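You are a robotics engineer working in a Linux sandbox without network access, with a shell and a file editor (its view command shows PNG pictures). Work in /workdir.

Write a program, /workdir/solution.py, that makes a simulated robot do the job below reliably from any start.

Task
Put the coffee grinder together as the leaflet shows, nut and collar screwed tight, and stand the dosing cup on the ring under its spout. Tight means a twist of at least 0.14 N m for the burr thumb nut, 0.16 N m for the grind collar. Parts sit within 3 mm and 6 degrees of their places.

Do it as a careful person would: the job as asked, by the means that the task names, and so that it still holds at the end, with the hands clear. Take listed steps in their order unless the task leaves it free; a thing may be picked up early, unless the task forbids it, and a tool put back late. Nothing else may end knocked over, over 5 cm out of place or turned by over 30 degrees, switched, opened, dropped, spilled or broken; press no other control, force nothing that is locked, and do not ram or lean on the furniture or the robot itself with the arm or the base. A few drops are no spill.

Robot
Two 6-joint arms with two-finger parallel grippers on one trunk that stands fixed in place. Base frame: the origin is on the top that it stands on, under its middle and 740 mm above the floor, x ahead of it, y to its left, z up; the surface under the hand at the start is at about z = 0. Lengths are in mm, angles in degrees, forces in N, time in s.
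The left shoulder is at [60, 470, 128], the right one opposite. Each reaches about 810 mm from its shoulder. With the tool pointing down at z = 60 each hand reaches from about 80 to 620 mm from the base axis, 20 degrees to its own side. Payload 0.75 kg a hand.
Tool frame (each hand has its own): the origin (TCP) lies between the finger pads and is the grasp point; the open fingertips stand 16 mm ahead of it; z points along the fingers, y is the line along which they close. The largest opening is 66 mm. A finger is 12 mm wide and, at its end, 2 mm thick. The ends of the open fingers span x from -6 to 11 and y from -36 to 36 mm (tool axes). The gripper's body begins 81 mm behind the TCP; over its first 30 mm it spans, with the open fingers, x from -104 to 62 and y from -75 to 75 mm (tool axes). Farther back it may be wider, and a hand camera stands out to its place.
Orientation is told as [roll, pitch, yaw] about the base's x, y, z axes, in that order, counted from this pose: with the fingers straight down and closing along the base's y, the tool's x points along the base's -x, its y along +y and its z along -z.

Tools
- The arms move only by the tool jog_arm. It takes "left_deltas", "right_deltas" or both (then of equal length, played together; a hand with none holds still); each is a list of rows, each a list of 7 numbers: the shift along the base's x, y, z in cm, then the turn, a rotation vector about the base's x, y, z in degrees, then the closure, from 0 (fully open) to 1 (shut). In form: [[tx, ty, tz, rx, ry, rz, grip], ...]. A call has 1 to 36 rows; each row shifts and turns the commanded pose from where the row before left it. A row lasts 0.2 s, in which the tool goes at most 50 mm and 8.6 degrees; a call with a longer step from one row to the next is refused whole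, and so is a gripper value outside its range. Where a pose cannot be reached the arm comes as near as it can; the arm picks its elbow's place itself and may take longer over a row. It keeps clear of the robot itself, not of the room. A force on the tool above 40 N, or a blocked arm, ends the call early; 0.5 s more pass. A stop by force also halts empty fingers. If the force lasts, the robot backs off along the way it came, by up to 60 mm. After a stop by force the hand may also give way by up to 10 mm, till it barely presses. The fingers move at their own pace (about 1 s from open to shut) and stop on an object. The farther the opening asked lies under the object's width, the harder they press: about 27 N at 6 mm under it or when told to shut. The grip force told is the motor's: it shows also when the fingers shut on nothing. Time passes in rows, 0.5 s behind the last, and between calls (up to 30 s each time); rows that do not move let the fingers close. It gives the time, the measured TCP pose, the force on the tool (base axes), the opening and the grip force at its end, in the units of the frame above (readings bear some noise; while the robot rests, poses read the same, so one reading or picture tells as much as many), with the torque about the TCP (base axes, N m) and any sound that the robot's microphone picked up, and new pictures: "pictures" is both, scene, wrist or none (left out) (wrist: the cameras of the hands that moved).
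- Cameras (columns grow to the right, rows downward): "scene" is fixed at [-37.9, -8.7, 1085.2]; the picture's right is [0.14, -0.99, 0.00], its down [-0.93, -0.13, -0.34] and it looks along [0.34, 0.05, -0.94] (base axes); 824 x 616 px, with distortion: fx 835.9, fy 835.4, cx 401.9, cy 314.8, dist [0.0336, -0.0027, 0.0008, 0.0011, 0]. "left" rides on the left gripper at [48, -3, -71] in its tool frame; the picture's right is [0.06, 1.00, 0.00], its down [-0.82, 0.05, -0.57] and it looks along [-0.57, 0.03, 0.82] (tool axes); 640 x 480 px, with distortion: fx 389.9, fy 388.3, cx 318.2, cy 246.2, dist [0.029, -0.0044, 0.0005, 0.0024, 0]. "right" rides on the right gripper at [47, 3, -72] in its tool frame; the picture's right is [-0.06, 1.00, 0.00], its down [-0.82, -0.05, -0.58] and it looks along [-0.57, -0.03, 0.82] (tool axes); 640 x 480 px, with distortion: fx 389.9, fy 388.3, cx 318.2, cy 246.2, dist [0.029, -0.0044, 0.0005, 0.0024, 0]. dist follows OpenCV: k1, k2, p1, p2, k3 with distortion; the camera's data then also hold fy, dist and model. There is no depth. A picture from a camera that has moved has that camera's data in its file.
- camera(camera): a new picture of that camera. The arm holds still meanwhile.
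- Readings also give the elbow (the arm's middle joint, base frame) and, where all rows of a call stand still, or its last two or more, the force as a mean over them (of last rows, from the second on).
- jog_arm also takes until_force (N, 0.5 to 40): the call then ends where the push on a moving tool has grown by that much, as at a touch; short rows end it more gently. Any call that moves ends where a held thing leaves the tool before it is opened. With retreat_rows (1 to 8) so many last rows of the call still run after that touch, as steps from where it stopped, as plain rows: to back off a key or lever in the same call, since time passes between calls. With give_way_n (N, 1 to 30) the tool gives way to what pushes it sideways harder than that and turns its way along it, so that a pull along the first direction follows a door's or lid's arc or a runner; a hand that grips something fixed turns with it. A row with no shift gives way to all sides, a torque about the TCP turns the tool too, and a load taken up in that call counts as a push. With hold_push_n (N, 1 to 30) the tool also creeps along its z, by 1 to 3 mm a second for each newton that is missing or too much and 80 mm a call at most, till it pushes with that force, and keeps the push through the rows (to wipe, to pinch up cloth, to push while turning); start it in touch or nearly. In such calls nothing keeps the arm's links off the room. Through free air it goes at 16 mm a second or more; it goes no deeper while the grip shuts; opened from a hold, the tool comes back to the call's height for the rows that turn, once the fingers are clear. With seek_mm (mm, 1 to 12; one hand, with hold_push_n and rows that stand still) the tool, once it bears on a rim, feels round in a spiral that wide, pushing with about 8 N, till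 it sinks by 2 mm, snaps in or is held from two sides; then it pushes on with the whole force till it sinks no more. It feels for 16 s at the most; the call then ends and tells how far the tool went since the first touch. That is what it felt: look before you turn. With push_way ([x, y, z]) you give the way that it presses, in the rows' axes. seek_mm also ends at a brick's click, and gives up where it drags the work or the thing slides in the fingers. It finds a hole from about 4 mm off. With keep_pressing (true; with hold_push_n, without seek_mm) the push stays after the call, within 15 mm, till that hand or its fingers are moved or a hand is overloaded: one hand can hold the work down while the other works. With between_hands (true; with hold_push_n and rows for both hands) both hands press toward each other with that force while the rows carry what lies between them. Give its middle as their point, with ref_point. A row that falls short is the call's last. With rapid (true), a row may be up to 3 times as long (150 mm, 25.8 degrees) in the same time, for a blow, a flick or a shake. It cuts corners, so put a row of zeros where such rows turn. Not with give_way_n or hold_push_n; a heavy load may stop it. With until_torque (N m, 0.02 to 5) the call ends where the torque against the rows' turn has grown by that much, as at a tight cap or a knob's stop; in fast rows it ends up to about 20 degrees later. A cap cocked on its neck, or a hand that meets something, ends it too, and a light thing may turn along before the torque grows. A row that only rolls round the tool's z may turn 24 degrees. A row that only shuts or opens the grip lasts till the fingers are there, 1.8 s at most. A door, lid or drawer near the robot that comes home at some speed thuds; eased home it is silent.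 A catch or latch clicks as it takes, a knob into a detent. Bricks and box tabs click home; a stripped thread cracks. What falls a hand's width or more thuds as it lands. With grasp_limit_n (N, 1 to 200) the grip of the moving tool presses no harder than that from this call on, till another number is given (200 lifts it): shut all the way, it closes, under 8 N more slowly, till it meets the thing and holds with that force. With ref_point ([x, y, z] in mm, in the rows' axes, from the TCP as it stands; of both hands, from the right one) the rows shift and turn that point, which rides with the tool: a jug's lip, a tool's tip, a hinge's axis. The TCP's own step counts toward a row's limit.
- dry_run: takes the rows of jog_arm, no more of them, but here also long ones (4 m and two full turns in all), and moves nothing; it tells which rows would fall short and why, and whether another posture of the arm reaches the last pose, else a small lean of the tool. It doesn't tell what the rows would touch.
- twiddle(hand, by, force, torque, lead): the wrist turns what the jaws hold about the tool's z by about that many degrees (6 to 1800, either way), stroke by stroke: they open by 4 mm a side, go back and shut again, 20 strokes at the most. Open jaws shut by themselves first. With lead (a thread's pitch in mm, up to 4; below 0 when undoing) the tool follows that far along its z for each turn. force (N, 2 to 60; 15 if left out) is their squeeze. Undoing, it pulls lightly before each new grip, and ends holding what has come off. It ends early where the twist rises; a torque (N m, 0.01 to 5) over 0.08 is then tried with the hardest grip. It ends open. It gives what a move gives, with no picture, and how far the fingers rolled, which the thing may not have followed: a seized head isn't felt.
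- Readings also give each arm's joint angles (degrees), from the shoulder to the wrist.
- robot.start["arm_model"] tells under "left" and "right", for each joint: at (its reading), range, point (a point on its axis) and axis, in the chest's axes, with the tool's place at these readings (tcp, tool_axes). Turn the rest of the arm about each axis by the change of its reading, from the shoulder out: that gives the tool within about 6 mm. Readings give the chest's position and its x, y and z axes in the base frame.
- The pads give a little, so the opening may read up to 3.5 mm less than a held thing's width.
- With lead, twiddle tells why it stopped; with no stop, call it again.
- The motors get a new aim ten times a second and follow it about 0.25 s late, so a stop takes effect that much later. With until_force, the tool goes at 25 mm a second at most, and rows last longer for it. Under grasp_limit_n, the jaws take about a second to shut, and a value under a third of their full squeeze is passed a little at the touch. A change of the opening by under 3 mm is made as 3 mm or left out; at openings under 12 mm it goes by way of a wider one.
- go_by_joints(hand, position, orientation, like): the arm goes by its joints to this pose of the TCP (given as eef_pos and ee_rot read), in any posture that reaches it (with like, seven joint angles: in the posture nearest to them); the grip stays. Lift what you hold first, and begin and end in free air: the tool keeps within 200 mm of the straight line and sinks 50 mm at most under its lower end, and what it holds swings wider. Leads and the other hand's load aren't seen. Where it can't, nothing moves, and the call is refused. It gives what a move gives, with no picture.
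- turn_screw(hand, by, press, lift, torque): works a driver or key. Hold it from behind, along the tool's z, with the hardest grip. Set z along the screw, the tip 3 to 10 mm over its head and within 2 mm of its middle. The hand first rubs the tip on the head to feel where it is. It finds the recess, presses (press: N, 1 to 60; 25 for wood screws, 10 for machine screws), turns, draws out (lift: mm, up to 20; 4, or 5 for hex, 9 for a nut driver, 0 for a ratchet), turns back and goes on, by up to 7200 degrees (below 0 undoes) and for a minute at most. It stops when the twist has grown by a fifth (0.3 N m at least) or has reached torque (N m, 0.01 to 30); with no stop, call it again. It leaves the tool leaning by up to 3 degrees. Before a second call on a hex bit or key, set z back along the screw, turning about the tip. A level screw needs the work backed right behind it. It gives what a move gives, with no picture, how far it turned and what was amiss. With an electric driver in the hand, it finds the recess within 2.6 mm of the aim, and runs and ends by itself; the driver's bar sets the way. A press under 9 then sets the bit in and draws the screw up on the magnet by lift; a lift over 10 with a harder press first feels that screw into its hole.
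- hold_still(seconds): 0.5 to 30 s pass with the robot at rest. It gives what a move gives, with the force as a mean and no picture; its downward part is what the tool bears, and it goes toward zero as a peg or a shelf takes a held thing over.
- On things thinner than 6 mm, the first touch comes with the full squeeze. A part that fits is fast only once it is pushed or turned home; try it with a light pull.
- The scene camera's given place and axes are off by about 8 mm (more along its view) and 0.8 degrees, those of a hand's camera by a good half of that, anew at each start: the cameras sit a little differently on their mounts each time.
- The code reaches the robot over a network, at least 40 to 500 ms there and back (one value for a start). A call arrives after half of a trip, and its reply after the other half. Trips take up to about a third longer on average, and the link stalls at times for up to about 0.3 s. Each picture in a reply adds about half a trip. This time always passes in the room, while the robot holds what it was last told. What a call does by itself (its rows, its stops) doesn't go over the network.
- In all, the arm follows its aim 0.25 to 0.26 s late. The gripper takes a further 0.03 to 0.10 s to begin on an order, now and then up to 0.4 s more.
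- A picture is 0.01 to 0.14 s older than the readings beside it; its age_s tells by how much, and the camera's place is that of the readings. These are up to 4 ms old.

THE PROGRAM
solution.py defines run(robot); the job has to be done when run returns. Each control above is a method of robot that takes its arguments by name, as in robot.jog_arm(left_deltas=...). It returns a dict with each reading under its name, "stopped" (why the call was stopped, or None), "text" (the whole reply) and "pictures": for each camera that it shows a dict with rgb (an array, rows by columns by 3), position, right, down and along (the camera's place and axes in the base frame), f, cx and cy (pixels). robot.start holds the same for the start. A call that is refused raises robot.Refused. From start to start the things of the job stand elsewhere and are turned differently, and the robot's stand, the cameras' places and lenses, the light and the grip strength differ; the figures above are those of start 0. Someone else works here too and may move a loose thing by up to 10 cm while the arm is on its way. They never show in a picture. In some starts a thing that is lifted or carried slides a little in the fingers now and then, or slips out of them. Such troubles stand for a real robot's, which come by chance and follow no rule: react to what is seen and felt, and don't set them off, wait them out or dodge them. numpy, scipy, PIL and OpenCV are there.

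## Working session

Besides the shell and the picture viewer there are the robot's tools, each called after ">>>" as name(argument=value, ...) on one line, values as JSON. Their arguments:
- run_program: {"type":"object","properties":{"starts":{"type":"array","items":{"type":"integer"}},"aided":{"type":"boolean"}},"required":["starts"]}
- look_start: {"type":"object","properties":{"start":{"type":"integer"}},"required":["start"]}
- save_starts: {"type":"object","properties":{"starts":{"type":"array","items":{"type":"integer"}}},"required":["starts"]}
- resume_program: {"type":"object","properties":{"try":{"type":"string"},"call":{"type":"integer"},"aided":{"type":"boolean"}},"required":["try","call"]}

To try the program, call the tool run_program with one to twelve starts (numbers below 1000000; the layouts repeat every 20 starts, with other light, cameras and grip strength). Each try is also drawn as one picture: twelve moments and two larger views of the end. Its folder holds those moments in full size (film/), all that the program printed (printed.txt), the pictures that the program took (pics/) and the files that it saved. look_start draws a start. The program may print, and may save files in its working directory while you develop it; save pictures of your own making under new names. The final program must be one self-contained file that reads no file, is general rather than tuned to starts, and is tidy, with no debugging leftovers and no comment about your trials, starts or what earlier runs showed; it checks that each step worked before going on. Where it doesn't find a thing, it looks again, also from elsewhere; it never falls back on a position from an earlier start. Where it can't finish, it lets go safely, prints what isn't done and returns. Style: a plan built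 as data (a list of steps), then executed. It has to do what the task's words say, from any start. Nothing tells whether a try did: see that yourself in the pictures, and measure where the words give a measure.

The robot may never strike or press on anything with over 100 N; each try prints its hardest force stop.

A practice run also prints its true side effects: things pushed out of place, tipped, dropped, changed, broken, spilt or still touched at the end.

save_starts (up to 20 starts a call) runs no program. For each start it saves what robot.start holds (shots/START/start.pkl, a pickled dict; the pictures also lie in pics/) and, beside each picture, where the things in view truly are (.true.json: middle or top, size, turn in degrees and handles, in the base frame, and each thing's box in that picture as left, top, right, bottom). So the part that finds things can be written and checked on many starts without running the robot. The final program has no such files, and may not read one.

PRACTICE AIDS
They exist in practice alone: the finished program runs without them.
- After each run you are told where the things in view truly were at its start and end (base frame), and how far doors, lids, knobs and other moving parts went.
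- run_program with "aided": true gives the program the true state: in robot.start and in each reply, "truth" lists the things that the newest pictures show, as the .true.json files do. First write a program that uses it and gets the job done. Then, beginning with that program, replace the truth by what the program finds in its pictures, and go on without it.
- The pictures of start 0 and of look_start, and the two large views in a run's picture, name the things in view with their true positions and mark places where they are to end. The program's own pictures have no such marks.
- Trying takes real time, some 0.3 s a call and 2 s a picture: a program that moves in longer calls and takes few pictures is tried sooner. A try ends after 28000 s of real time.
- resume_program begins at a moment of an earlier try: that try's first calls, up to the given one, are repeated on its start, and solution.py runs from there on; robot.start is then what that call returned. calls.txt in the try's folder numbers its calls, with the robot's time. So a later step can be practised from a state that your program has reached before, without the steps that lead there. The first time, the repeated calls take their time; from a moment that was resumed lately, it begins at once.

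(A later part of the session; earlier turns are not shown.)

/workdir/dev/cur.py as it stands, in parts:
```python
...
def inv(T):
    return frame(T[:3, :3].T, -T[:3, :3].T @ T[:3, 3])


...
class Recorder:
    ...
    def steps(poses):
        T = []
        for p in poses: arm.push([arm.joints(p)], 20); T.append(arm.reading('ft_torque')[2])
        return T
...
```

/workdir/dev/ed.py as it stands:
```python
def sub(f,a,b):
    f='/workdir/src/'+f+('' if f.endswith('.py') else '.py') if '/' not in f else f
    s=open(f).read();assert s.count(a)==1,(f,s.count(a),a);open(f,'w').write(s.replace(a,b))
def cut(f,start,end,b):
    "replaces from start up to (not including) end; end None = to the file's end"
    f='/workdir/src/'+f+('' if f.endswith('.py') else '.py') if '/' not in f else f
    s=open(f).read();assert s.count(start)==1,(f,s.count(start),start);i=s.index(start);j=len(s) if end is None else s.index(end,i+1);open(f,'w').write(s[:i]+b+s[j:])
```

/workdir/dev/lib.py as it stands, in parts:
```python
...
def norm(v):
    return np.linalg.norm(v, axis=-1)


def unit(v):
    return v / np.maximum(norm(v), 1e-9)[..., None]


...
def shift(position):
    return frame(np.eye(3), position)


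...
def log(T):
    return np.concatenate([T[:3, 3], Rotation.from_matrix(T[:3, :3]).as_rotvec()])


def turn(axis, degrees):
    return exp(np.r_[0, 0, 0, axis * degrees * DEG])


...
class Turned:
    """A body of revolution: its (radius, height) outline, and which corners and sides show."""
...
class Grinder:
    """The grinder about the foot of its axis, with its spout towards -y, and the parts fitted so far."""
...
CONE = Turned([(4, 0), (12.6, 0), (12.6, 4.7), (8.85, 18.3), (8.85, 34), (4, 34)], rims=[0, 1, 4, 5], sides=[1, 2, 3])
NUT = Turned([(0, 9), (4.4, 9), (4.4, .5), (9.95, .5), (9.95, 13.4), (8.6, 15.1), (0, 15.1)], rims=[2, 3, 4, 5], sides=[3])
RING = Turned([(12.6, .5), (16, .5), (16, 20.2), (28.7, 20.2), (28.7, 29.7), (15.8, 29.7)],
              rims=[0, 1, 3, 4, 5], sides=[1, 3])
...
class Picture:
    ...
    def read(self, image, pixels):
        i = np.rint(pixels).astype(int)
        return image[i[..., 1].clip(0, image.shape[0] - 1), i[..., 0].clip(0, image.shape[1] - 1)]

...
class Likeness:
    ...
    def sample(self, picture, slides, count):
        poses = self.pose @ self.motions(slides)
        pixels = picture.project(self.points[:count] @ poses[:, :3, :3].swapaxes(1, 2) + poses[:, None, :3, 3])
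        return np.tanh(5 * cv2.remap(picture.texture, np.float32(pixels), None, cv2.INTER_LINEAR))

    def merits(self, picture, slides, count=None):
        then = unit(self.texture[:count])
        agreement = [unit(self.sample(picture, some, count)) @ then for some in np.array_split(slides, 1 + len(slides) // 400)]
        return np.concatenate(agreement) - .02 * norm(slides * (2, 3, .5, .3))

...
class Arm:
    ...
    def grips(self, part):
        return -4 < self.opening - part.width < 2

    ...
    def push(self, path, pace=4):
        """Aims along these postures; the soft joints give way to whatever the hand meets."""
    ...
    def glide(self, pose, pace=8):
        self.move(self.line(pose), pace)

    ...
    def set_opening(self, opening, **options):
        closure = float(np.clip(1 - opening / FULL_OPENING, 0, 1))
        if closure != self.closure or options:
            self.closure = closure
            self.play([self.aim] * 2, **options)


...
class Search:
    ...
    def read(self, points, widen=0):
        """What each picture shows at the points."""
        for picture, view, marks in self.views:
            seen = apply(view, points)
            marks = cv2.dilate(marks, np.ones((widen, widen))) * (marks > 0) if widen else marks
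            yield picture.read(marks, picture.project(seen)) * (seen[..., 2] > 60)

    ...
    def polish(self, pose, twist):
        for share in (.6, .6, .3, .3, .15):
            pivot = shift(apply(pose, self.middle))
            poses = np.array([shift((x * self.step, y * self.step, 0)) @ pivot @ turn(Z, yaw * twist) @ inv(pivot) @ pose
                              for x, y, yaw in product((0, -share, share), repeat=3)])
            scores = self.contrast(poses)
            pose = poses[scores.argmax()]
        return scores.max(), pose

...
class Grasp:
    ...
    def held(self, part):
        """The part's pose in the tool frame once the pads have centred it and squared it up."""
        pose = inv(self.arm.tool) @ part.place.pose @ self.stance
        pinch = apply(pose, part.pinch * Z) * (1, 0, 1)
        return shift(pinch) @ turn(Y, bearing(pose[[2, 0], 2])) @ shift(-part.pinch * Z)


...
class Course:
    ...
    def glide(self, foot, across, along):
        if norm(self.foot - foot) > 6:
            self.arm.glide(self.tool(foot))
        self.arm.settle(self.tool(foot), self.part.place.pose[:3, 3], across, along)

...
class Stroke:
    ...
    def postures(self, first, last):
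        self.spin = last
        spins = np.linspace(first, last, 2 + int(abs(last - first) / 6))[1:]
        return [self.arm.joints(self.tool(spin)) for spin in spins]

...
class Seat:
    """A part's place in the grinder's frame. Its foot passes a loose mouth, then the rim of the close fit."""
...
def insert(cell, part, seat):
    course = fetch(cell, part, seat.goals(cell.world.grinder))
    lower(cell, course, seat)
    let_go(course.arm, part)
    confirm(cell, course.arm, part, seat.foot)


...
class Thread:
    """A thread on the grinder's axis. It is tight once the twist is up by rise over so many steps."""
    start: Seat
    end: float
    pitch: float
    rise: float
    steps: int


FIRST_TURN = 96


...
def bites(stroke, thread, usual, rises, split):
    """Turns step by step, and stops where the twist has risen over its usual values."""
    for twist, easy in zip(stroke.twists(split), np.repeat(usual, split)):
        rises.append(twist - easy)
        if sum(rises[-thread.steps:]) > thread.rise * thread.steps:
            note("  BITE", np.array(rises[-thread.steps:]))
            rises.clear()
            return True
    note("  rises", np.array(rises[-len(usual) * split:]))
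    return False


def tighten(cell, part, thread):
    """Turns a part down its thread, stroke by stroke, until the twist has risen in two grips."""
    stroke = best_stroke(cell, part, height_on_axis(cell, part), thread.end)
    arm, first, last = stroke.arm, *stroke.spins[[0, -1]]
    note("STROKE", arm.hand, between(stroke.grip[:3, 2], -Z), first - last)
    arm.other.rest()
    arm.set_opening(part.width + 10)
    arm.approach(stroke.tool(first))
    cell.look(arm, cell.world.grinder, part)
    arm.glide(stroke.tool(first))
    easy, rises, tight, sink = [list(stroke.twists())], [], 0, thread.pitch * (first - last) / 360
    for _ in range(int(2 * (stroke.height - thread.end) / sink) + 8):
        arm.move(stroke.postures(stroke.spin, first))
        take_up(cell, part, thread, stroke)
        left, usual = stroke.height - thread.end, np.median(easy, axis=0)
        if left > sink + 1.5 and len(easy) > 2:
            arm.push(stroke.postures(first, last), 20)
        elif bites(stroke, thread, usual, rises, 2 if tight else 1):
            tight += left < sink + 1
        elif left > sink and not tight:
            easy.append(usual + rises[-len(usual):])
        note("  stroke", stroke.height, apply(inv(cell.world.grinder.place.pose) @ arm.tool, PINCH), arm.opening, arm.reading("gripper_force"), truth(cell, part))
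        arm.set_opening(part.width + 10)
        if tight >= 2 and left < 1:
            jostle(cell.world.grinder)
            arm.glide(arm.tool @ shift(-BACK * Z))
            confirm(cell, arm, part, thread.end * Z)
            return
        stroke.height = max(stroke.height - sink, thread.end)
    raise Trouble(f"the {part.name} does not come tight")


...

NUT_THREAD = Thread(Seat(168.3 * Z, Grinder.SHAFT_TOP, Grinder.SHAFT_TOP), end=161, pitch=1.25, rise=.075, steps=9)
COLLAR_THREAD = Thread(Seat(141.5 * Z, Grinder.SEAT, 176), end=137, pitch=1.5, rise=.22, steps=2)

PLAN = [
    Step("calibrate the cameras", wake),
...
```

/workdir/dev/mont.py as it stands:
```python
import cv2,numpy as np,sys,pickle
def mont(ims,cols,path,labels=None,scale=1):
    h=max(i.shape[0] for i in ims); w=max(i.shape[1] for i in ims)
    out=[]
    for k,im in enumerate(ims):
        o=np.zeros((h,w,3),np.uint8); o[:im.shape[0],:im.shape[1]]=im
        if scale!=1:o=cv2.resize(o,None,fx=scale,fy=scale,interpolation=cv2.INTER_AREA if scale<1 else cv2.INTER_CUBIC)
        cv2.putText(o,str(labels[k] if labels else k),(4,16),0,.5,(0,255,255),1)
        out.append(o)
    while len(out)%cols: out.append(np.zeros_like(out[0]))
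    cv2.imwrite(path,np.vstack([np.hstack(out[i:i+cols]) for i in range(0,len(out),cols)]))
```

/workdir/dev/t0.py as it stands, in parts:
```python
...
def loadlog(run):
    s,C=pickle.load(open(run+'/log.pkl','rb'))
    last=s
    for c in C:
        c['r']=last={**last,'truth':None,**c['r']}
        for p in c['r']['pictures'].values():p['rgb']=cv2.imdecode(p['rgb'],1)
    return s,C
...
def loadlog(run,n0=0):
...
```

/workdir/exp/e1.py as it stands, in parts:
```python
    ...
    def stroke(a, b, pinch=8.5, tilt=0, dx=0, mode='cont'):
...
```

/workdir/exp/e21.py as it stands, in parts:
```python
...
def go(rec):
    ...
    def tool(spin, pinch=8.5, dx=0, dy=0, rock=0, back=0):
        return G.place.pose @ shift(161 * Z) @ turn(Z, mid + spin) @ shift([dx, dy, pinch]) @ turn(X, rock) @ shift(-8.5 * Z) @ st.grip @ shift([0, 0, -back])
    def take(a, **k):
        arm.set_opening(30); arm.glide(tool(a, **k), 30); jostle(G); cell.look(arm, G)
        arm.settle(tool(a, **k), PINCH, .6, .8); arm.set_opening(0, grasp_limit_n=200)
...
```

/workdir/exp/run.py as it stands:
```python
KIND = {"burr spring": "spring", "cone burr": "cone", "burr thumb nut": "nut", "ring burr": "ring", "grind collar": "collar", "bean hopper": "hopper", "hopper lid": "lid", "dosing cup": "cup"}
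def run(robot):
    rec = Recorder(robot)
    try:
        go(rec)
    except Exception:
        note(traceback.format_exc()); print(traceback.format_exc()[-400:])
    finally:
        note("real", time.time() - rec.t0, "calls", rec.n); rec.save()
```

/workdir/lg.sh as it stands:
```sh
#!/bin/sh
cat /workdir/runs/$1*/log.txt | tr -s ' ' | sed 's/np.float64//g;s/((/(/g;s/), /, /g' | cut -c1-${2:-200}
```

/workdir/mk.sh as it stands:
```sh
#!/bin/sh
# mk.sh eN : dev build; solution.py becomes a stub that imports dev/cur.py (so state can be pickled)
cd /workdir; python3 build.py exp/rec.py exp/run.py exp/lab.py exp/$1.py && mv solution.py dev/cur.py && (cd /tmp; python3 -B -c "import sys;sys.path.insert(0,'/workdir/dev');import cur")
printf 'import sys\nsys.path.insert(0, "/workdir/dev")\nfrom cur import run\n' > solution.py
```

>>> resume_program(try="034_start67", call=526, aided=true)

```text
start 67: the program ran to its end; ended at 1178 s after 78 calls; force stops 0; side effects: none; picture: runs/036_start67/film.png
truly, at the start (base frame, mm): coffee grinder middle [236.0, 122.0, 85.0], turned -83.0 degrees; burr spring middle [351.0, 1.0, 13.0], turned 18.0 degrees; burr spring middle [263.0, 412.0, 13.0], turned -123.0 degrees; burr spring middle [74.0, 186.0, 13.0], turned 146.0 degrees; cone burr middle [403.0, 187.0, 17.0], turned -165.0 degrees; ring burr middle [255.0, 509.0, 15.0], turned 93.0 degrees; bean hopper middle [296.0, -283.0, 34.0], turned -1.0 degrees; hopper lid middle [390.0, -142.0, 14.0], turned 74.0 degrees; dosing cup middle [459.0, 21.0, 29.0], turned 126.0 degrees; burr thumb nut middle [232.0, 295.0, 8.0], turned 71.0 degrees; grind collar middle [274.0, -130.0, 26.0], turned -81.0 degrees; spring block middle [320.0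, 325.0, 8.0], turned -90.0 degrees; grinder leaflet middle [555.0, 370.0, 133.0], turned -91.0 degrees
truly, at the end (base frame, mm): coffee grinder middle [236.0, 122.0, 85.0], turned -83.0 degrees; burr spring middle [255.0, 103.0, 146.0], turned 0.0 degrees; burr spring middle [249.0, 144.0, 146.0], turned -164.0 degrees; burr spring middle [288.0, 129.0, 146.0], turned 146.0 degrees; cone burr middle [264.0, 125.0, 144.0], turned -114.0 degrees; ring burr middle [255.0, 509.0, 15.0], turned 93.0 degrees; bean hopper middle [296.0, -283.0, 34.0], turned -1.0 degrees; hopper lid middle [390.0, -142.0, 14.0], turned 74.0 degrees; dosing cup middle [459.0, 21.0, 29.0], turned 126.0 degrees; burr thumb nut middle [264.0, 125.0, 168.0], turned 55.0 degrees; grind collar middle [274.0, -130.0, 26.0], turned -81.0 degrees; spring block middle [320.0, 325.0, 8.0], turned -90.0 degrees; grinder leaflet middle [555.0, 370.0, 133.0], turned -91.0 degrees
^^^^^^^^^^^^^^^^
  File "/workdir/dev/cur.py", line 1140, in glide
    self.move(self.line(pose), pace)
    ~~~~~~~~~^^^^^^^^^^^^^^^^^^^^^^^
  File "/workdir/dev/cur.py", line 1128, in move
    self.push(path, pace)
    ~~~~~~~~~^^^^^^^^^^^^
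  File "/workdir/dev/cur.py", line 1123, in push
    raise Trouble(f"the {self.hand} arm stopped: {stopped}")
cur.Trouble: the left arm stopped: out of reach
```

```bash
cd /workdir; ./lg.sh 036_start67 330 | grep -v "^ follow\|^ same\|^ settle\|^ moved" | sed 's/0\.0/.0/g; s/0\./\./g; s/  */ /g' | head -20
```

```text
start w 3.1 F .1 yaw [57.0] [] None
slow2 w 19.2 F 21.0 yaw [56.0] [.06 .1 .12 .08 .13 .16 .17 .16 .2 .14 .12 .11 .16 .12 .11 .12 .05 .09 .07 .07 .11 .16 .16 .21 .19 .13 .14 .16 .13 .1 ] None
cont w 19.2 F 21.0 yaw [56.0] [] None
cont w 19.2 F 21.2 yaw [55.0] [] None
fast w 19.2 F 21.1 yaw [55.0] [.07] None
 STOP left None ['left hand out of reach, approached as far as the arm can: row 20 (row 20: joint 6 at its end (1 is at the shoulder); short by 1.0 mm and 4.0 degrees)', "left joints allow a turn about the tool's z of: [35.0, .0]", 'head pan, tilt: [7.3, 6.4]']
Traceback (most recent call last):
 File "/workdir/dev/cur.py", line 2225, in run
 go(rec)
 ~~^^^^^
 File "/workdir/dev/cur.py", line 2287, in go
 take(110); report('fast', roll(23, 9))
 ~~~~^^^^^
 File "/workdir/dev/cur.py", line 2269, in take
 arm.set_opening(30); arm.glide(tool(a, **k, 30); jostle(G); cell.look(arm, G)
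 ~~~~~~~~~^^^^^^^^^^^^^^^^^^
 File "/workdir/dev/cur.py", line 1140, in glide
 self.move(self.line(pose, pace)
 ~~~~~~~~~^^^^^^^^^^^^^^^^^^^^^^^
 File "/workdir/dev/cur.py", line 1128, in move
```

```bash
cd /workdir; python3 - <<'E'
import sys;sys.path.insert(0,'/workdir/dev')
from ed import *
sub('/workdir/exp/e21.py',"arm.set_opening(30); arm.glide(tool(a, **k), 30);","arm.set_opening(30); arm.glide(tool(0, **k), 30); arm.glide(tool(a, **k), 30);")
E
./mk.sh e21
```

```text
(no output)
```

>>> resume_program(try="034_start67", call=526, aided=true)

```text
start 67: the program ran to its end; ended at 1375 s after 204 calls; force stops 0; side effects: gr nut is still touched; picture: runs/037_start67/film.png
truly, at the start (base frame, mm): coffee grinder middle [236.0, 122.0, 85.0], turned -83.0 degrees; burr spring middle [351.0, 1.0, 13.0], turned 18.0 degrees; burr spring middle [263.0, 412.0, 13.0], turned -123.0 degrees; burr spring middle [74.0, 186.0, 13.0], turned 146.0 degrees; cone burr middle [403.0, 187.0, 17.0], turned -165.0 degrees; ring burr middle [255.0, 509.0, 15.0], turned 93.0 degrees; bean hopper middle [296.0, -283.0, 34.0], turned -1.0 degrees; hopper lid middle [390.0, -142.0, 14.0], turned 74.0 degrees; dosing cup middle [459.0, 21.0, 29.0], turned 126.0 degrees; burr thumb nut middle [232.0, 295.0, 8.0], turned 71.0 degrees; grind collar middle [274.0, -130.0, 26.0], turned -81.0 degrees; spring block middle [320.0, 325.0, 8.0], turned -90.0 degrees; grinder leaflet middle [555.0, 370.0, 133.0], turned -91.0 degrees
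truly, at the end (base frame, mm): coffee grinder middle [234.0, 143.0, 85.0], turned -117.0 degrees; burr spring middle [238.0, 117.0, 146.0], turned -38.0 degrees; burr spring middle [258.0, 154.0, 146.0], turned 169.0 degrees; burr spring middle [280.0, 119.0, 146.0], turned 113.0 degrees; cone burr middle [259.0, 130.0, 144.0], turned -149.0 degrees; ring burr middle [255.0, 509.0, 15.0], turned 93.0 degrees; bean hopper middle [296.0, -283.0, 34.0], turned -1.0 degrees; hopper lid middle [390.0, -142.0, 14.0], turned 74.0 degrees; dosing cup middle [459.0, 21.0, 29.0], turned 126.0 degrees; burr thumb nut middle [259.0, 130.0, 168.0], turned 19.0 degrees; grind collar middle [274.0, -130.0, 26.0], turned -81.0 degrees; spring block middle [320.0, 325.0, 8.0], turned -90.0 degrees; grinder leaflet middle [555.0, 370.0, 133.0], turned -91.0 degrees
76, in steps
    for p in poses: arm.push([arm.joints(p)], 20); T.append(arm.reading('ft_torque')[2])
                    ~~~~~~~~^^^^^^^^^^^^^^^^^^^^^
  File "/workdir/dev/cur.py", line 1123, in push
    raise Trouble(f"the {self.hand} arm stopped: {stopped}")
cur.Trouble: the left arm stopped: stopped in row 2 (left hand): the held thing left the tool; the commanded pose is now the measured one
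```

```bash
cd /workdir; ./lg.sh 037_start67 330 | grep -v "^ follow\|^ same\|^ settle\|^ moved\|^cal" | sed 's/0\.0/.0/g; s/\b0\./\./g; s/  */ /g' | head -24; grep "^cal" runs/037_start67/log.txt | awk '{printf "%s:%s %s %s %s; ", $2,$3,$4,$5,$6}' | tr -d '[]'
```

```text
start w 30.1 F .0 yaw [57.0] [] None
slow2 w 19.2 F 21.0 yaw [56.0] [.11 .1 .06 .04 .12 .15 .15 .19 .14 .11 .15 .11 .15 .13 .16 .13 .11 .08 .04 .08 .08 .12 .21 .26 .17 .13 .15 .14 .12 .1 ] None
cont w 19.2 F 21.0 yaw [56.0] [] None
cont w 19.2 F 21.2 yaw [55.0] [] None
fast w 19.5 F 21.5 yaw [55.0] [.09] None
fast w 19.2 F 20.6 yaw [55.0] [.09] None
rapid25 w 11.2 F 20.2 yaw [54.0] [.1] None
 REFUSED jog_arm row 1 steps farther than a row can; nothing moved
jog_arm was refused: row 1 steps farther than a row can; nothing moved
 REFUSED jog_arm row 1 steps farther than a row can; nothing moved
jog_arm was refused: row 1 steps farther than a row can; nothing moved
rock4 w 19.2 F 21.1 yaw [54.0] [.06 .11 .12 .19 .18 .06 .14 .2 .17 .15] None
rock-4 w 19.2 F 20.8 yaw [54.0] [. .12 .2 .19 .13 .12 .07 .17 .19 .09] None
rock8 w 19.5 F 20.9 yaw [53.0] [.06 .08 .18 .19 .18 .14 .1 .19 .19 .11] None
pull w 18.9 F 20.8 yaw [19.0] [.11 .07 .21 .26 .14 .12 .05 .19 .07 .02] None
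 STOP left stopped in row 2 (left hand): the held thing left the tool; the commanded pose is now the measured one ["left joints allow a turn about the tool's z of: [14.0, -20.0]", 'head pan, tilt: [7.3, 60.4]', 'stopped in row 2 (left hand): the held thing left the tool; the commanded pose is now the measured one']
Traceback (most recent call last):
 File "/workdir/dev/cur.py", line 2225, in run
 go(rec)
 ~~^^^^^
 File "/workdir/dev/cur.py", line 2294, in go
 take(30); report('push', steps([tool(a, pinch=8.5 - (30 - a) / 6) for a in range(24, -31, -6)]))
 ~~~~~^^^^^^^^^^^^^^^^^^^^^^^^^^^^^^^^^^^^^^^^^^^^^^^^^^^^^^^^^^^^^^^^^
 File "/workdir/dev/cur.py", line 2276, in steps
```

```bash
cd /workdir/dev; cat > c8.py <<'E'
from t0 import *
import re
for d in sorted(glob.glob('/workdir/runs/034*')):
    t=open(d+'/log.txt').read();m=re.search(r'KEPT s6 call (\d+)[\s\S]*?STROKE (\w+) (\S+)[\s\S]*KEPT s7 call (\d+)',t)
    if not m:continue
    s,C=loadlog(d);h=m[2];segs=[];cur=[]
    for c in C[int(m[1]):int(m[4])]:
        rows=c['kw'].get(h+'_deltas')
        if rows is not None and len(rows)<=3 and -9<sum(r[5] for r in rows)<-2.5:cur.append((c['r'][h+'_ft_torque'][2],c['r'][h+'_width']))
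        else:
            if len(cur)>2:segs.append(np.array(cur))
            cur=[]
    free=[s for s in segs if s[0,1]>25 and len(s)>10];held=[s for s in segs if s[0,1]<25]
    print(d[-2:],m[3],'open %.3f+-%.3f'%(free[0][:,0].mean(),free[0][:,0].std()),'running %.3f'%held[0][:,0].mean(),'top',np.sort(np.concatenate([s[:,0] for s in held[-3:]]))[::-1][:5])
E
OMP_NUM_THREADS=1 python3 c8.py
```

```text
66 0.0 open 0.024+-0.022 running 0.045 top [0.22 0.19 0.19 0.18 0.17]
67 0.0 open 0.017+-0.020 running 0.052 top [0.22 0.19 0.18 0.17 0.15]
68 0.0 open 0.019+-0.025 running 0.047 top [0.3  0.25 0.25 0.24 0.19]
69 0.0 open 0.029+-0.020 running 0.055 top [0.3  0.29 0.25 0.22 0.2 ]
71 0.0 open 0.019+-0.025 running 0.052 top [0.21 0.2  0.2  0.19 0.18]
72 0.0 open 0.024+-0.022 running 0.043 top [0.28 0.28 0.27 0.21 0.18]Traceback (most recent call last):
  File "/workdir/dev/c8.py", line 14, in <module>
    print(d[-2:],m[3],'open %.3f+-%.3f'%(free[0][:,0].mean(),free[0][:,0].std()),'running %.3f'%held[0][:,0].mean(),'top',np.sort(np.concatenate([s[:,0] for s in held[-3:]]))[::-1][:5])
                                         ~~~~^^^
IndexError: list index out of range
```

```bash
cd /workdir/dev; cat > c9.py <<'E'
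from t0 import *
import re
for d in sorted(glob.glob('/workdir/runs/034*')):
    t=open(d+'/log.txt').read();m=re.search(r'KEPT s8 call (\d+)[\s\S]*?STROKE (\w+) (\S+)[\s\S]*KEPT s9 call (\d+)',t)
    if not m:continue
    s,C=loadlog(d);h=m[2];segs=[];cur=[]
    for c in C[int(m[1]):int(m[4])]:
        rows=c['kw'].get(h+'_deltas')
        if rows is not None and len(rows)<=3 and -9<sum(r[5] for r in rows)<-2.5:cur.append((c['r'][h+'_ft_torque'][2],c['r'][h+'_width'],norm(np.array(c['r'][h+'_force'])[:2])))
        else:
            if cur:segs.append(np.array(cur))
            cur=[]
    held=[s for s in segs if s[0,1]<60]
    Y_=re.findall(r'stroke .* yaw (\S+)',t[m.start():m.end()])[-3:]
    print(d[-2:],m[3],*[np.array2string(s[-7:,0],precision=2) for s in held[-2:]],'side',held[-1][-2:,2].round(),Y_)
E
OMP_NUM_THREADS=1 python3 c9.py
```

```text
66 0.0 [0.08 0.05 0.04 0.04 0.18 0.26 0.35] [0.33 0.7 ] side [18.  8.] ['-27.0', '-167.0', '-171.0']
67 0.0 [0.1  0.04 0.06 0.1  0.16 0.28 0.31] [0.33 0.58] side [7. 5.] ['81.0', '-61.0', '-64.0']
68 0.0 [0.02 0.04 0.01 0.11 0.2  0.33 0.64] [0.68] side [11.] ['-92.0', '119.0', '119.0']
69 0.0 [0.07 0.08 0.07 0.12 0.23 0.32 0.44] [0.66] side [16.] ['3.0', '-140.0', '-140.0']
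71 0.0 [0.07 0.09 0.06 0.1  0.18 0.27 0.32] [0.32 0.86] side [ 8. 15.] ['-102.0', '115.0', '111.0']
72 0.0 [0.07 0.06 0.05 0.13 0.23 0.29 0.34] [0.52] side [16.] ['143.0', '-95.0', '-97.0']
73 52.0 [0.3  0.41 0.47] [0.48 0.6 ] side [22. 20.] ['27.0', '-2.0', '-7.0']
76 0.0 [0.08 0.06 0.08 0.11 0.19 0.27 0.36] [0.34 0.31] side [12.  7.] ['-48.0', '169.0', '165.0']
77 36.0 [0.12 0.09 0.19 0.32 0.31 0.4  0.59] [0.45 0.72] side [23. 21.] ['-18.0', '-109.0', '-109.0']
78 0.0 [0.07 0.08 0.06 0.12 0.18 0.27 0.32] [0.34 1.05] side [16.  3.] ['80.0', '-62.0', '-65.0']
79 0.0 [0.06 0.08 0.06 0.12 0.2  0.28 0.3 ] [0.61] side [13.] ['-28.0', '-170.0', '-172.0']
```

```bash
cd /workdir; python3 - <<'E'
import sys;sys.path.insert(0,'/workdir/dev')
from ed import *
sub('70_skills','''    """A thread on the grinder's axis. It is tight once the twist is up by rise over so many steps."""
    start: Seat
    end: float
    pitch: float
    rise: float
    steps: int


FIRST_TURN = 96
''','''    """A thread on the grinder's axis, whose last turns are made in steps split this finely.

    It is tight once, in so many grips, the twist has been up by rise (N m) over so many steps.
    """
    start: Seat
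    end: float
    pitch: float
    split: int
    rise: float
    steps: int
    grips: int


FIRST_TURN, MOST_RISE = 96, .27
''')
sub('70_skills','if sum(rises[-thread.steps:]) > thread.rise * thread.steps:','if rises[-1] > MOST_RISE or sum(rises[-thread.steps:]) > thread.rise * thread.steps:')
sub('70_skills','until the twist has risen in two grips.','until it is tight.')
sub('70_skills','''        if left > sink + 1.5 and len(easy) > 2:
            arm.push(stroke.postures(first, last), 20)
        elif bites(stroke, thread, usual, rises, 2 if tight else 1):
            tight += left < sink + 1
        elif left > sink and not tight:
            easy.append(usual + rises[-len(usual):])
''','''        if left < sink + 1.5:
            tight += bites(stroke, thread, usual, rises, thread.split) and left < sink + 1
        elif len(easy) > 2:
            arm.push(stroke.postures(first, last), 20)
        elif not bites(stroke, thread, usual, rises, 1):
            easy.append(usual + rises[-len(usual):])
''')
sub('70_skills','if tight >= 2 and left < 1:','if tight >= thread.grips and left < 1:')
sub('70_skills','/ sink) + 8)','/ sink) + 10)')
sub('80_plan','''NUT_THREAD = Thread(Seat(168.3 * Z, Grinder.SHAFT_TOP, Grinder.SHAFT_TOP), end=161, pitch=1.25, rise=.075, steps=9)
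COLLAR_THREAD = Thread(Seat(141.5 * Z, Grinder.SEAT, 176), end=137, pitch=1.5, rise=.22, steps=2)
''','''NUT_THREAD = Thread(Seat(168.3 * Z, Grinder.SHAFT_TOP, Grinder.SHAFT_TOP), end=161, pitch=1.25,
                    split=2, rise=.075, steps=9, grips=3)
COLLAR_THREAD = Thread(Seat(141.5 * Z, Grinder.SEAT, 176), end=137, pitch=1.5, split=3, rise=.19, steps=3, grips=2)
''')
sub('30_vision','''        agreement = [unit(self.sample(picture, some, count)) @ then for some in np.array_split(slides, 1 + len(slides) // 400)]
''','''        batches = np.array_split(slides, 1 + len(slides) // 400)
        agreement = [unit(self.sample(picture, some, count)) @ then for some in batches]
''')
sub('20_shapes','''NUT = Turned([(0, 9), (4.4, 9), (4.4, .5), (9.95, .5), (9.95, 13.4), (8.6, 15.1), (0, 15.1)], rims''','''NUT = Turned([(0, 9), (4.4, 9), (4.4, .5), (9.95, .5), (9.95, 13.4), (8.6, 15.1), (0, 15.1)],
             rims''')
sub('55_finding','''            poses = np.array([shift((x * self.step, y * self.step, 0)) @ pivot @ turn(Z, yaw * twist) @ inv(pivot) @ pose
''','''            poses = np.array([pivot @ shift(self.step * (x * X + y * Y)) @ turn(Z, yaw * twist) @ inv(pivot) @ pose
''')
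E
./mk.sh topple
```

```text
(no output)
```

```bash
cd /workdir; cat > dev/c10.py <<'E'
import sys,glob,re,numpy as np
for d in sorted(sum((glob.glob('/workdir/runs/%s*'%a) for a in sys.argv[1:]),[])):
    t=open(d+'/log.txt').read();out=[]
    for name,k in (('thumb nut tight',9),('collar tight',3)):
        if name not in t:continue
        s=t[t.index(name):];s=s[:s.index('KEPT s')] if 'KEPT s' in s else s
        R=[np.array(m.split(),float) for m in re.findall(r'rises \[([^\]]*)\]',s)];S=re.findall(r'STROKE (\w+) (\S+) (\S+)',s)
        B=[np.array(m.split(),float) for m in re.findall(r'BITE \[([^\]]*)\]',s)]
        if R:out.append('%s %s n%d max %s mean %s bites %s'%(name[:5],S[-1][1],len(R),np.array([r.max() for r in R[-4:]]),np.array([np.convolve(r,np.ones(k)/k,'valid').max() for r in R[-4:]]).round(2),[float(b.max()) for b in B]))
    print(d[-3:],' | '.join(out).replace('0.','.'))
E
python3 dev/c10.py 034 035_start87
```

```text
t66 thumb .0 n4 max [.09 .09 .05 .06] mean [.04 .03 .01 .02] bites [.16, .18] | colla .0 n3 max [.12 .11 .06] mean [.11 .04 .03] bites [.3, .62]
t67 thumb .0 n3 max [.11 .06 .07] mean [.07 .04 .02] bites [.18, .16] | colla .0 n3 max [.12 .07 .06] mean [.09 .05 .03] bites [.27, .52]
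t68 thumb .0 n3 max [.12 .1  .09] mean [.05 .04 .02] bites [.27, .21] | colla .0 n3 max [.13 .11 .09] mean [.11 .06 .04] bites [.58, .64]
t69 thumb .0 n3 max [.11 .04 .07] mean [.04 .01 .02] bites [.26, .25] | colla .0 n3 max [.1  .09 .11] mean [.09 .06 .06] bites [.37, .6]
t71 thumb .0 n3 max [.11 .09 .05] mean [.05 .03 .03] bites [.18, .14] | colla .0 n3 max [.13 .07 .07] mean [.08 .05 .05] bites [.27, .81]
t72 thumb .0 n3 max [.09 .05 .07] mean [.04 .02 .01] bites [.25, .26] | colla .0 n3 max [.09 .09 .08] mean [.08 .05 .04] bites [.32, .45]
t73 thumb 52.0 n7 max [.11 .1  .05 .05] mean [.03 .05 .01 .03] bites [.18, .23] | colla 52.0 n5 max [.08 .13 .09 .08] mean [.05 .09 .07 .08] bites [.28, .4]
t76 thumb .0 n3 max [.09 .06 .07] mean [.05 .02 .02] bites [.2, .18] | colla .0 n3 max [.12 .08 .07] mean [.07 .05 .05] bites [.3, .28]
t77 thumb 36.0 n6 max [.06 .07 .08 .12] mean [.02 .   .02 .07] bites [.12, .14] | colla 36.0 n8 max [.03 .06 .09 .06] mean [.03 .04 .03 .03] bites [.41, .5]
t78 thumb .0 n4 max [.08 .06 .09 .06] mean [.03 .02 .02 .03] bites [.28, .25] | colla .0 n3 max [.12 .07 .07] mean [.07 .04 .05] bites [.27, .99]
t79 thumb .0 n4 max [.1  .08 .08 .08] mean [.05 .02 .01 .02] bites [.26, .25] | colla .0 n3 max [.11 .08 .07] mean [.09 .05 .04] bites [.26, .55]
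t87 thumb .0 n6 max [.07 .1  .07 .05] mean [.03 .07 .05 .03] bites [.16, .12, .32, .62] | colla .0 n3 max [.1  .07 .05] mean [.09 .06 .04] bites [.32, .62]
```

>>> run_program(starts=[81,82,83,84,91,85], aided=true)

```text
start 81: the program ran to its end; ended at 3615 s after 1757 calls; force stops 0; side effects: none; picture: runs/038_start81/film.png
truly, at the start (base frame, mm): coffee grinder middle [305.0, -6.0, 85.0], turned -28.0 degrees; burr spring middle [294.0, 322.0, 13.0], turned -25.0 degrees; burr spring middle [272.0, 194.0, 13.0], turned -6.0 degrees; burr spring middle [136.0, 216.0, 13.0], turned 62.0 degrees; cone burr middle [161.0, 25.0, 17.0], turned -107.0 degrees; ring burr middle [52.0, 301.0, 15.0], turned 162.0 degrees; bean hopper middle [313.0, -330.0, 34.0], turned 167.0 degrees; hopper lid middle [258.0, -241.0, 14.0], turned -22.0 degrees; dosing cup middle [130.0, -288.0, 29.0], turned -30.0 degrees; burr thumb nut middle [384.0, 170.0, 8.0], turned 177.0 degrees; grind collar middle [498.0, -146.0, 26.0], turned -133.0 degrees; spring block middle [320.0, 225.0, 8.0], turned -90.0 degrees; grinder leaflet middle [551.0, 272.0, 133.0], turned -86.0 degrees
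truly, at the end (base frame, mm): coffee grinder middle [305.0, -7.0, 85.0], turned -28.0 degrees; burr spring middle [365.0, 608.0, 5.0], turned -94.0 degrees; burr spring middle [330.0, 39.0, 146.0], turned 70.0 degrees; burr spring middle [295.0, 17.0, 146.0], turned 57.0 degrees; ring burr middle [319.0, 17.0, 153.0], turned 76.0 degrees; bean hopper middle [313.0, -330.0, 34.0], turned 167.0 degrees; hopper lid middle [258.0, -241.0, 14.0], turned -22.0 degrees; dosing cup middle [130.0, -288.0, 29.0], turned -30.0 degrees; burr thumb nut middle [319.0, 18.0, 168.0], turned 177.0 degrees; grind collar middle [498.0, -146.0, 26.0], turned -133.0 degrees; spring block middle [320.0, 225.0, 8.0], turned -90.0 degrees; grinder leaflet middle [551.0, 272.0, 133.0], turned -86.0 degrees
Not done put the third spring into its pocket the spring 3 is nowhere to be seen
Not done set the ring burr on the springs the ring burr does not sit right

start 82: the program ran to its end; ended at 2024 s after 922 calls; force stops 0; side effects: gr cone is still touched; picture: runs/038_start82/film.png
truly, at the start (base frame, mm): coffee grinder middle [280.0, 3.0, 85.0], turned -84.0 degrees; burr spring middle [400.0, 246.0, 13.0], turned -124.0 degrees; burr spring middle [247.0, 252.0, 13.0], turned -135.0 degrees; burr spring middle [483.0, -44.0, 13.0], turned 105.0 degrees; cone burr middle [382.0, 175.0, 17.0], turned 143.0 degrees; ring burr middle [224.0, 176.0, 15.0], turned 127.0 degrees; bean hopper middle [180.0, -171.0, 34.0], turned 78.0 degrees; hopper lid middle [41.0, -290.0, 14.0], turned -1.0 degrees; dosing cup middle [78.0, -93.0, 29.0], turned -10.0 degrees; burr thumb nut middle [278.0, 465.0, 8.0], turned 140.0 degrees; grind collar middle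 [284.0, -370.0, 26.0], turned -22.0 degrees; spring block middle [320.0, 225.0, 8.0], turned -90.0 degrees; grinder leaflet middle [547.0, 327.0, 133.0], turned -91.0 degrees
truly, at the end (base frame, mm): coffee grinder middle [280.0, 3.0, 85.0], turned -84.0 degrees; burr spring middle [298.0, -16.0, 146.0], turned 41.0 degrees; burr spring middle [294.0, 25.0, 146.0], turned 138.0 degrees; cone burr middle [218.0, 431.0, 305.0], turned -52.0 degrees; ring burr middle [224.0, 176.0, 15.0], turned 127.0 degrees; bean hopper middle [180.0, -171.0, 34.0], turned 78.0 degrees; hopper lid middle [41.0, -290.0, 14.0], turned -1.0 degrees; dosing cup middle [78.0, -93.0, 29.0], turned -10.0 degrees; burr thumb nut middle [278.0, 465.0, 8.0], turned 140.0 degrees; grind collar middle [284.0, -370.0, 26.0], turned -22.0 degrees; spring block middle [320.0, 225.0, 8.0], turned -90.0 degrees; grinder leaflet middle [547.0, 327.0, 133.0], turned -91.0 degrees
Not done put the first spring into its pocket the spring 1 is nowhere to be seen
Not done slide the cone burr onto the shaft there is no place to set the cone burr down

start 83: the program ran to its end; ended at 2968 s after 1584 calls; force stops 0; side effects: none; picture: runs/038_start83/film.png
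truly, at the start (base frame, mm): coffee grinder middle [284.0, -73.0, 85.0], turned 89.0 degrees; burr spring middle [201.0, 146.0, 13.0], turned -70.0 degrees; burr spring middle [313.0, 63.0, 13.0], turned -62.0 degrees; burr spring middle [427.0, -77.0, 13.0], turned 118.0 degrees; cone burr middle [346.0, 128.0, 17.0], turned -64.0 degrees; ring burr middle [268.0, 253.0, 15.0], turned 108.0 degrees; bean hopper middle [408.0, -328.0, 34.0], turned -88.0 degrees; hopper lid middle [198.0, -262.0, 14.0], turned -58.0 degrees; dosing cup middle [206.0, 87.0, 29.0], turned -11.0 degrees; burr thumb nut middle [279.0, 102.0, 8.0], turned -136.0 degrees; grind collar middle [515.0, -58.0, 26.0], turned -37.0 degrees; spring block middle [420.0, 225.0, 8.0], turned -90.0 degrees
truly, at the end (base frame, mm): coffee grinder middle [280.0, -82.0, 85.0], turned 85.0 degrees; bean hopper middle [252.0, -80.0, 211.0], turned 32.0 degrees; hopper lid middle [252.0, -80.0, 252.0], turned -46.0 degrees; dosing cup middle [345.0, -87.0, 39.0], turned 125.0 degrees; grind collar middle [252.0, -80.0, 163.0], turned -9.0 degrees; spring block middle [420.0, 225.0, 8.0], turned -90.0 degrees
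done

start 84: the program ran to its end; ended at 4642 s after 1972 calls; force stops 0; side effects: none; picture: runs/038_start84/film.png
truly, at the start (base frame, mm): coffee grinder middle [201.0, 65.0, 85.0], turned 179.0 degrees; burr spring middle [-5.0, 256.0, 13.0], turned -105.0 degrees; burr spring middle [61.0, 224.0, 13.0], turned 119.0 degrees; burr spring middle [157.0, 210.0, 13.0], turned 74.0 degrees; cone burr middle [213.0, -146.0, 17.0], turned 89.0 degrees; ring burr middle [224.0, 423.0, 15.0], turned 59.0 degrees; bean hopper middle [284.0, -333.0, 34.0], turned 45.0 degrees; hopper lid middle [115.0, -217.0, 14.0], turned -100.0 degrees; dosing cup middle [123.0, -122.0, 29.0], turned 113.0 degrees; grind collar middle [385.0, -203.0, 26.0], turned 163.0 degrees; grinder leaflet middle [494.0, 250.0, 133.0], turned -84.0 degrees; spring block middle [270.0, 275.0, 8.0], turned -90.0 degrees
truly, at the end (base frame, mm): coffee grinder middle [201.0, 65.0, 85.0], turned 179.0 degrees; burr spring middle [222.0, 49.0, 146.0], turned 51.0 degrees; burr spring middle [200.0, 13.0, 146.0], turned -46.0 degrees; burr spring middle [180.0, 50.0, 146.0], turned -31.0 degrees; cone burr middle [330.0, 8.0, 11.0], turned 43.0 degrees; ring burr middle [224.0, 423.0, 15.0], turned 59.0 degrees; bean hopper middle [284.0, -333.0, 34.0], turned 45.0 degrees; hopper lid middle [115.0, -217.0, 14.0], turned -100.0 degrees; dosing cup middle [123.0, -122.0, 29.0], turned 113.0 degrees; grind collar middle [385.0, -203.0, 26.0], turned 163.0 degrees; spring block middle [270.0, 275.0, 8.0], turned -90.0 degrees; grinder leaflet middle [494.0, 250.0, 133.0], turned -84.0 degrees
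Not done slide the cone burr onto the shaft neither hand can bring the cone burr to its place

start 91: the program ran to its end; ended at 2907 s after 1572 calls; force stops 0; side effects: none; picture: runs/038_start91/film.png
truly, at the start (base frame, mm): coffee grinder middle [325.0, 117.0, 85.0], turned 92.0 degrees; burr spring middle [180.0, 73.0, 13.0], turned 104.0 degrees; burr spring middle [297.0, 227.0, 13.0], turned 58.0 degrees; burr spring middle [447.0, 217.0, 13.0], turned -178.0 degrees; cone burr middle [193.0, 280.0, 17.0], turned 106.0 degrees; ring burr middle [290.0, 296.0, 15.0], turned 128.0 degrees; bean hopper middle [444.0, -182.0, 34.0], turned -28.0 degrees; hopper lid middle [503.0, 40.0, 14.0], turned -49.0 degrees; dosing cup middle [170.0, -30.0, 29.0], turned -53.0 degrees; burr thumb nut middle [59.0, 298.0, 8.0], turned 11.0 degrees; grind collar middle [330.0, -195.0, 26.0], turned 98.0 degrees; spring block middle [370.0, 275.0, 8.0], turned -90.0 degrees; grinder leaflet middle [606.0, 360.0, 133.0], turned -92.0 degrees
truly, at the end (base frame, mm): coffee grinder middle [327.0, 118.0, 85.0], turned 91.0 degrees; bean hopper middle [299.0, 118.0, 211.0], turned 31.0 degrees; hopper lid middle [299.0, 118.0, 252.0], turned -32.0 degrees; dosing cup middle [393.0, 118.0, 39.0], turned -148.0 degrees; grind collar middle [299.0, 117.0, 163.0], turned 118.0 degrees; spring block middle [370.0, 275.0, 8.0], turned -90.0 degrees; grinder leaflet middle [606.0, 360.0, 133.0], turned -92.0 degrees
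done

start 85: the program ran to its end; ended at 2757 s after 1569 calls; force stops 0; side effects: none; picture: runs/038_start85/film.png
truly, at the start (base frame, mm): coffee grinder middle [307.0, 47.0, 85.0], turned -89.0 degrees; burr spring middle [470.0, 117.0, 13.0], turned 57.0 degrees; burr spring middle [501.0, 139.0, 13.0], turned 99.0 degrees; burr spring middle [344.0, 175.0, 13.0], turned -84.0 degrees; cone burr middle [291.0, 498.0, 17.0], turned 132.0 degrees; ring burr middle [393.0, 451.0, 15.0], turned -32.0 degrees; bean hopper middle [443.0, -147.0, 34.0], turned -16.0 degrees; hopper lid middle [433.0, -254.0, 14.0], turned 12.0 degrees; dosing cup middle [259.0, -266.0, 29.0], turned -135.0 degrees; burr thumb nut middle [480.0, 325.0, 8.0], turned -12.0 degrees; grind collar middle [484.0, -3.0, 26.0], turned -61.0 degrees; spring block middle [420.0, 275.0, 8.0], turned -90.0 degrees; grinder leaflet middle [632.0, 393.0, 133.0], turned -88.0 degrees
truly, at the end (base frame, mm): coffee grinder middle [307.0, 47.0, 85.0], turned -89.0 degrees; bean hopper middle [335.0, 47.0, 211.0], turned -66.0 degrees; hopper lid middle [335.0, 47.0, 252.0], turned -33.0 degrees; dosing cup middle [243.0, 47.0, 39.0], turned -59.0 degrees; grind collar middle [335.0, 47.0, 163.0], turned -52.0 degrees; spring block middle [420.0, 275.0, 8.0], turned -90.0 degrees
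done
```

```bash
cd /workdir; for r in 82 84; do echo "### $r"; ./lg.sh 038_start$r 135 | grep "DROP\|FOUND\|TROUBLE\|SET DOWN\|^ grasp\|STOP\|^ spring\|^ held" | grep -v "TROUBLE dropped" | uniq | sed 's/0\.0/.0/g' > /tmp/$r.txt; done; head -22 /tmp/82.txt; echo ...; tail -14 /tmp/82.txt; echo "### 84";  awk '/DROP cone/{f=1} f' /tmp/84.txt | head -24
```

```text
### 82
### 84
 spring block 0.68 [312.92 228.46 0. ] [0. 0. 1.] 0.79 0
 spring 1 0.58 [24.06 253.13 0. ] [0. 0. 1.] 0.69 0
 spring 1 0.57 [393.18 248.31 0. ] [0. 0. 1.] 0.65 0
 spring 1 0.54 [477.73 -43.28 0. ] [0. 0. 1.] 0.68 0
 spring 2 0.56 [392.68 246.81 0. ] [0. 0. 1.] 0.66 0
 spring 2 0.54 [477.73 -43.28 0. ] [0. 0. 1.] 0.71 0
 spring 3 0.58 [393.18 247.81 0. ] [0. 0. 1.] 0.65 0
 grasp spring 1 7.16 ('left', 18, array([ 0.2 , -0.24, -0.95]))
 held 8.7 T: inG true [-250.2 -36.9 59. ] est [-251. -35.2 58.6] tilt 1 yaw -135.0
DROP spring 1 65 [238.68 251.7 58.7 ] [([253.0, 177.0, 5.0], 90)]
 spring 1 0.5 [227.66 170.42 4.99] [1. 0. 0.] 0.56 0
 spring 1 0.5 [228.1 166.58 4.99] [0.97 0.26 0. ] 0.63 0
 spring 1 0.5 [252.39 165.94 4.99] [-0.26 0.97 0. ] 0.66 0
 spring 1 0.5 [253. 166.73 4.99] [-0.5 0.87 0. ] 0.54 0
 spring 1 0.5 [252.68 168.28 4.99] [-0.71 0.71 0. ] 0.56 0
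 spring 1 0.13 [248.05 166.92 0. ] [0. 0. 1.] 0.52 0
 FOUND spring 1 [247.26 181.43 12.88] [0. 0. 1.] T: inG true [-175.9 -37.7 5. ] est [-181.3 -34.8 12.9] tilt 90 yaw -153.0
 grasp spring 1 inf None
TROUBLE neither hand can take the spring 1
 spring 1 0.39 [247.22 149.69 4.99] [0. 1. 0.] 0.59 0
 spring 1 0.39 [245.57 152.13 4.99] [-0.26 0.97 0. ] 0.58 0
 spring 1 0.39 [250.18 159.91 4.99] [-0.5 0.87 0. ] 0.59 0
...
 spring 3 0.5 [388.23 222.82 4.99] [0.5 0.87 0. ] 0.55 0
 spring 3 0.5 [388.84 222.03 4.99] [0.26 0.97 0. ] 0.62 0
 spring 3 0.5 [394.68 221.59 4.99] [0. 1. 0.] 0.55 0
 FOUND spring 3 [392.8 232.06 4.99] [ 0.16 0.99 -0. ] T: inG true [-217.3 113.5 5. ] est [-214.1 116.8 4.8] tilt 90 yaw 171.0
 grasp spring 3 17.52 ('left', 62, array([-.02, -0.47, -0.88]))
 held 8.7 T: inG true [-217.4 112.5 49. ] est [-215.4 116.7 48.8] tilt 90 yaw 171.0
 grasp cone burr 5.65 ('left', 18, array([ 0.24, -0.2 , -0.95]))
 held 17.1 T: inG true [-161.4 90.5 60. ] est [-161. 92.8 59.1] tilt 0 yaw 143.0
DROP cone burr 50 [377.08 175.9 59.32] [([406.0, 145.0, 11.0], 98)]
 FOUND cone burr [401.44 144.86 10.84] [ 0.71 -0.69 -0.13] T: inG true [-128.1 111.2 11. ] est [-127.3 113.2 10.5] tilt 98 yaw -116.0
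 grasp cone burr inf None
 grasp cone burr 23.77 ('left', 118, array([ 0.25, -0.24, -0.94]))
 held 16.8 T: inG true [-127.3 109.1 54. ] est [-127.2 111. 53.9] tilt 98 yaw -115.0
TROUBLE there is no place to set the cone burr down
### 84
DROP cone burr 0 [ 216.08 -138.42 61.72] [([192.0, -105.0, 11.0], 98)]
 FOUND cone burr [195.27 -99.87 10.29] [-0.48 0.87 -0.13] T: inG true [ 6. 141.1 11. ] est [ 6. 143.2 9.6] tilt 98 yaw 19.0
 grasp cone burr inf None
 grasp cone burr 19.1 ('right', 118, array([-0.22, 0.28, -0.94]))
 held 16.7 T: inG true [ 6. 141.1 56. ] est [ 6.8 143.5 55.4] tilt 97 yaw 19.0
SET DOWN cone burr [352.9 -7.9 11.14] [-0.61 0.61 0.5 ]
 FOUND cone burr [332.69 8.72 10.8 ] [-0.74 0.66 -0.13] T: inG true [-130.1 30.7 11. ] est [-129.6 32.4 10.3] tilt 98 yaw 41.0
 grasp cone burr inf None
 grasp cone burr 17.99 ('right', 118, array([-0.27, 0.23, -0.94]))
 held 16.7 T: inG true [-127.1 32.8 55. ] est [-127.2 34.9 54.3] tilt 97 yaw 4.0
SET DOWN cone burr [352.9 -7.9 11.14] [-0.61 0.61 0.5 ]
 FOUND cone burr [329. 13.07 9.48] [-0.66 0.74 -0.13] T: inG true [-125. 26.8 11. ] est [-125.9 28.1 9. ] tilt 98 yaw 38.0
 grasp cone burr inf None
 grasp cone burr 19.3 ('right', 118, array([-0.27, 0.22, -0.94]))
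 held 16.7 T: inG true [-125. 26.8 55. ] est [-125.3 28.9 53.8] tilt 97 yaw 38.0
SET DOWN cone burr [352.9 -7.9 11.14] [-0.61 0.61 0.5 ]
 FOUND cone burr [332.45 15.18 10.31] [-0.7 0.7 -0.13] T: inG true [-129. 24.8 11. ] est [-129.3 26. 9.8] tilt 97 yaw 43.0
 grasp cone burr inf None
 grasp cone burr 18.22 ('right', 118, array([-0.25, 0.25, -0.94]))
 held 16.7 T: inG true [-129. 24.8 55. ] est [-129. 27.2 54.1] tilt 97 yaw 43.0
SET DOWN cone burr [352.9 -7.9 11.14] [-0.61 0.61 0.5 ]
TROUBLE neither hand can bring the cone burr to its place
 FOUND cone burr [330.66 13.96 10.2 ] [-0.63 0.77 -0.13] T: inG true [-128. 24.8 11. ] est [-127.5 27.3 9.7] tilt 97 yaw 41.0
 grasp cone burr inf None
```

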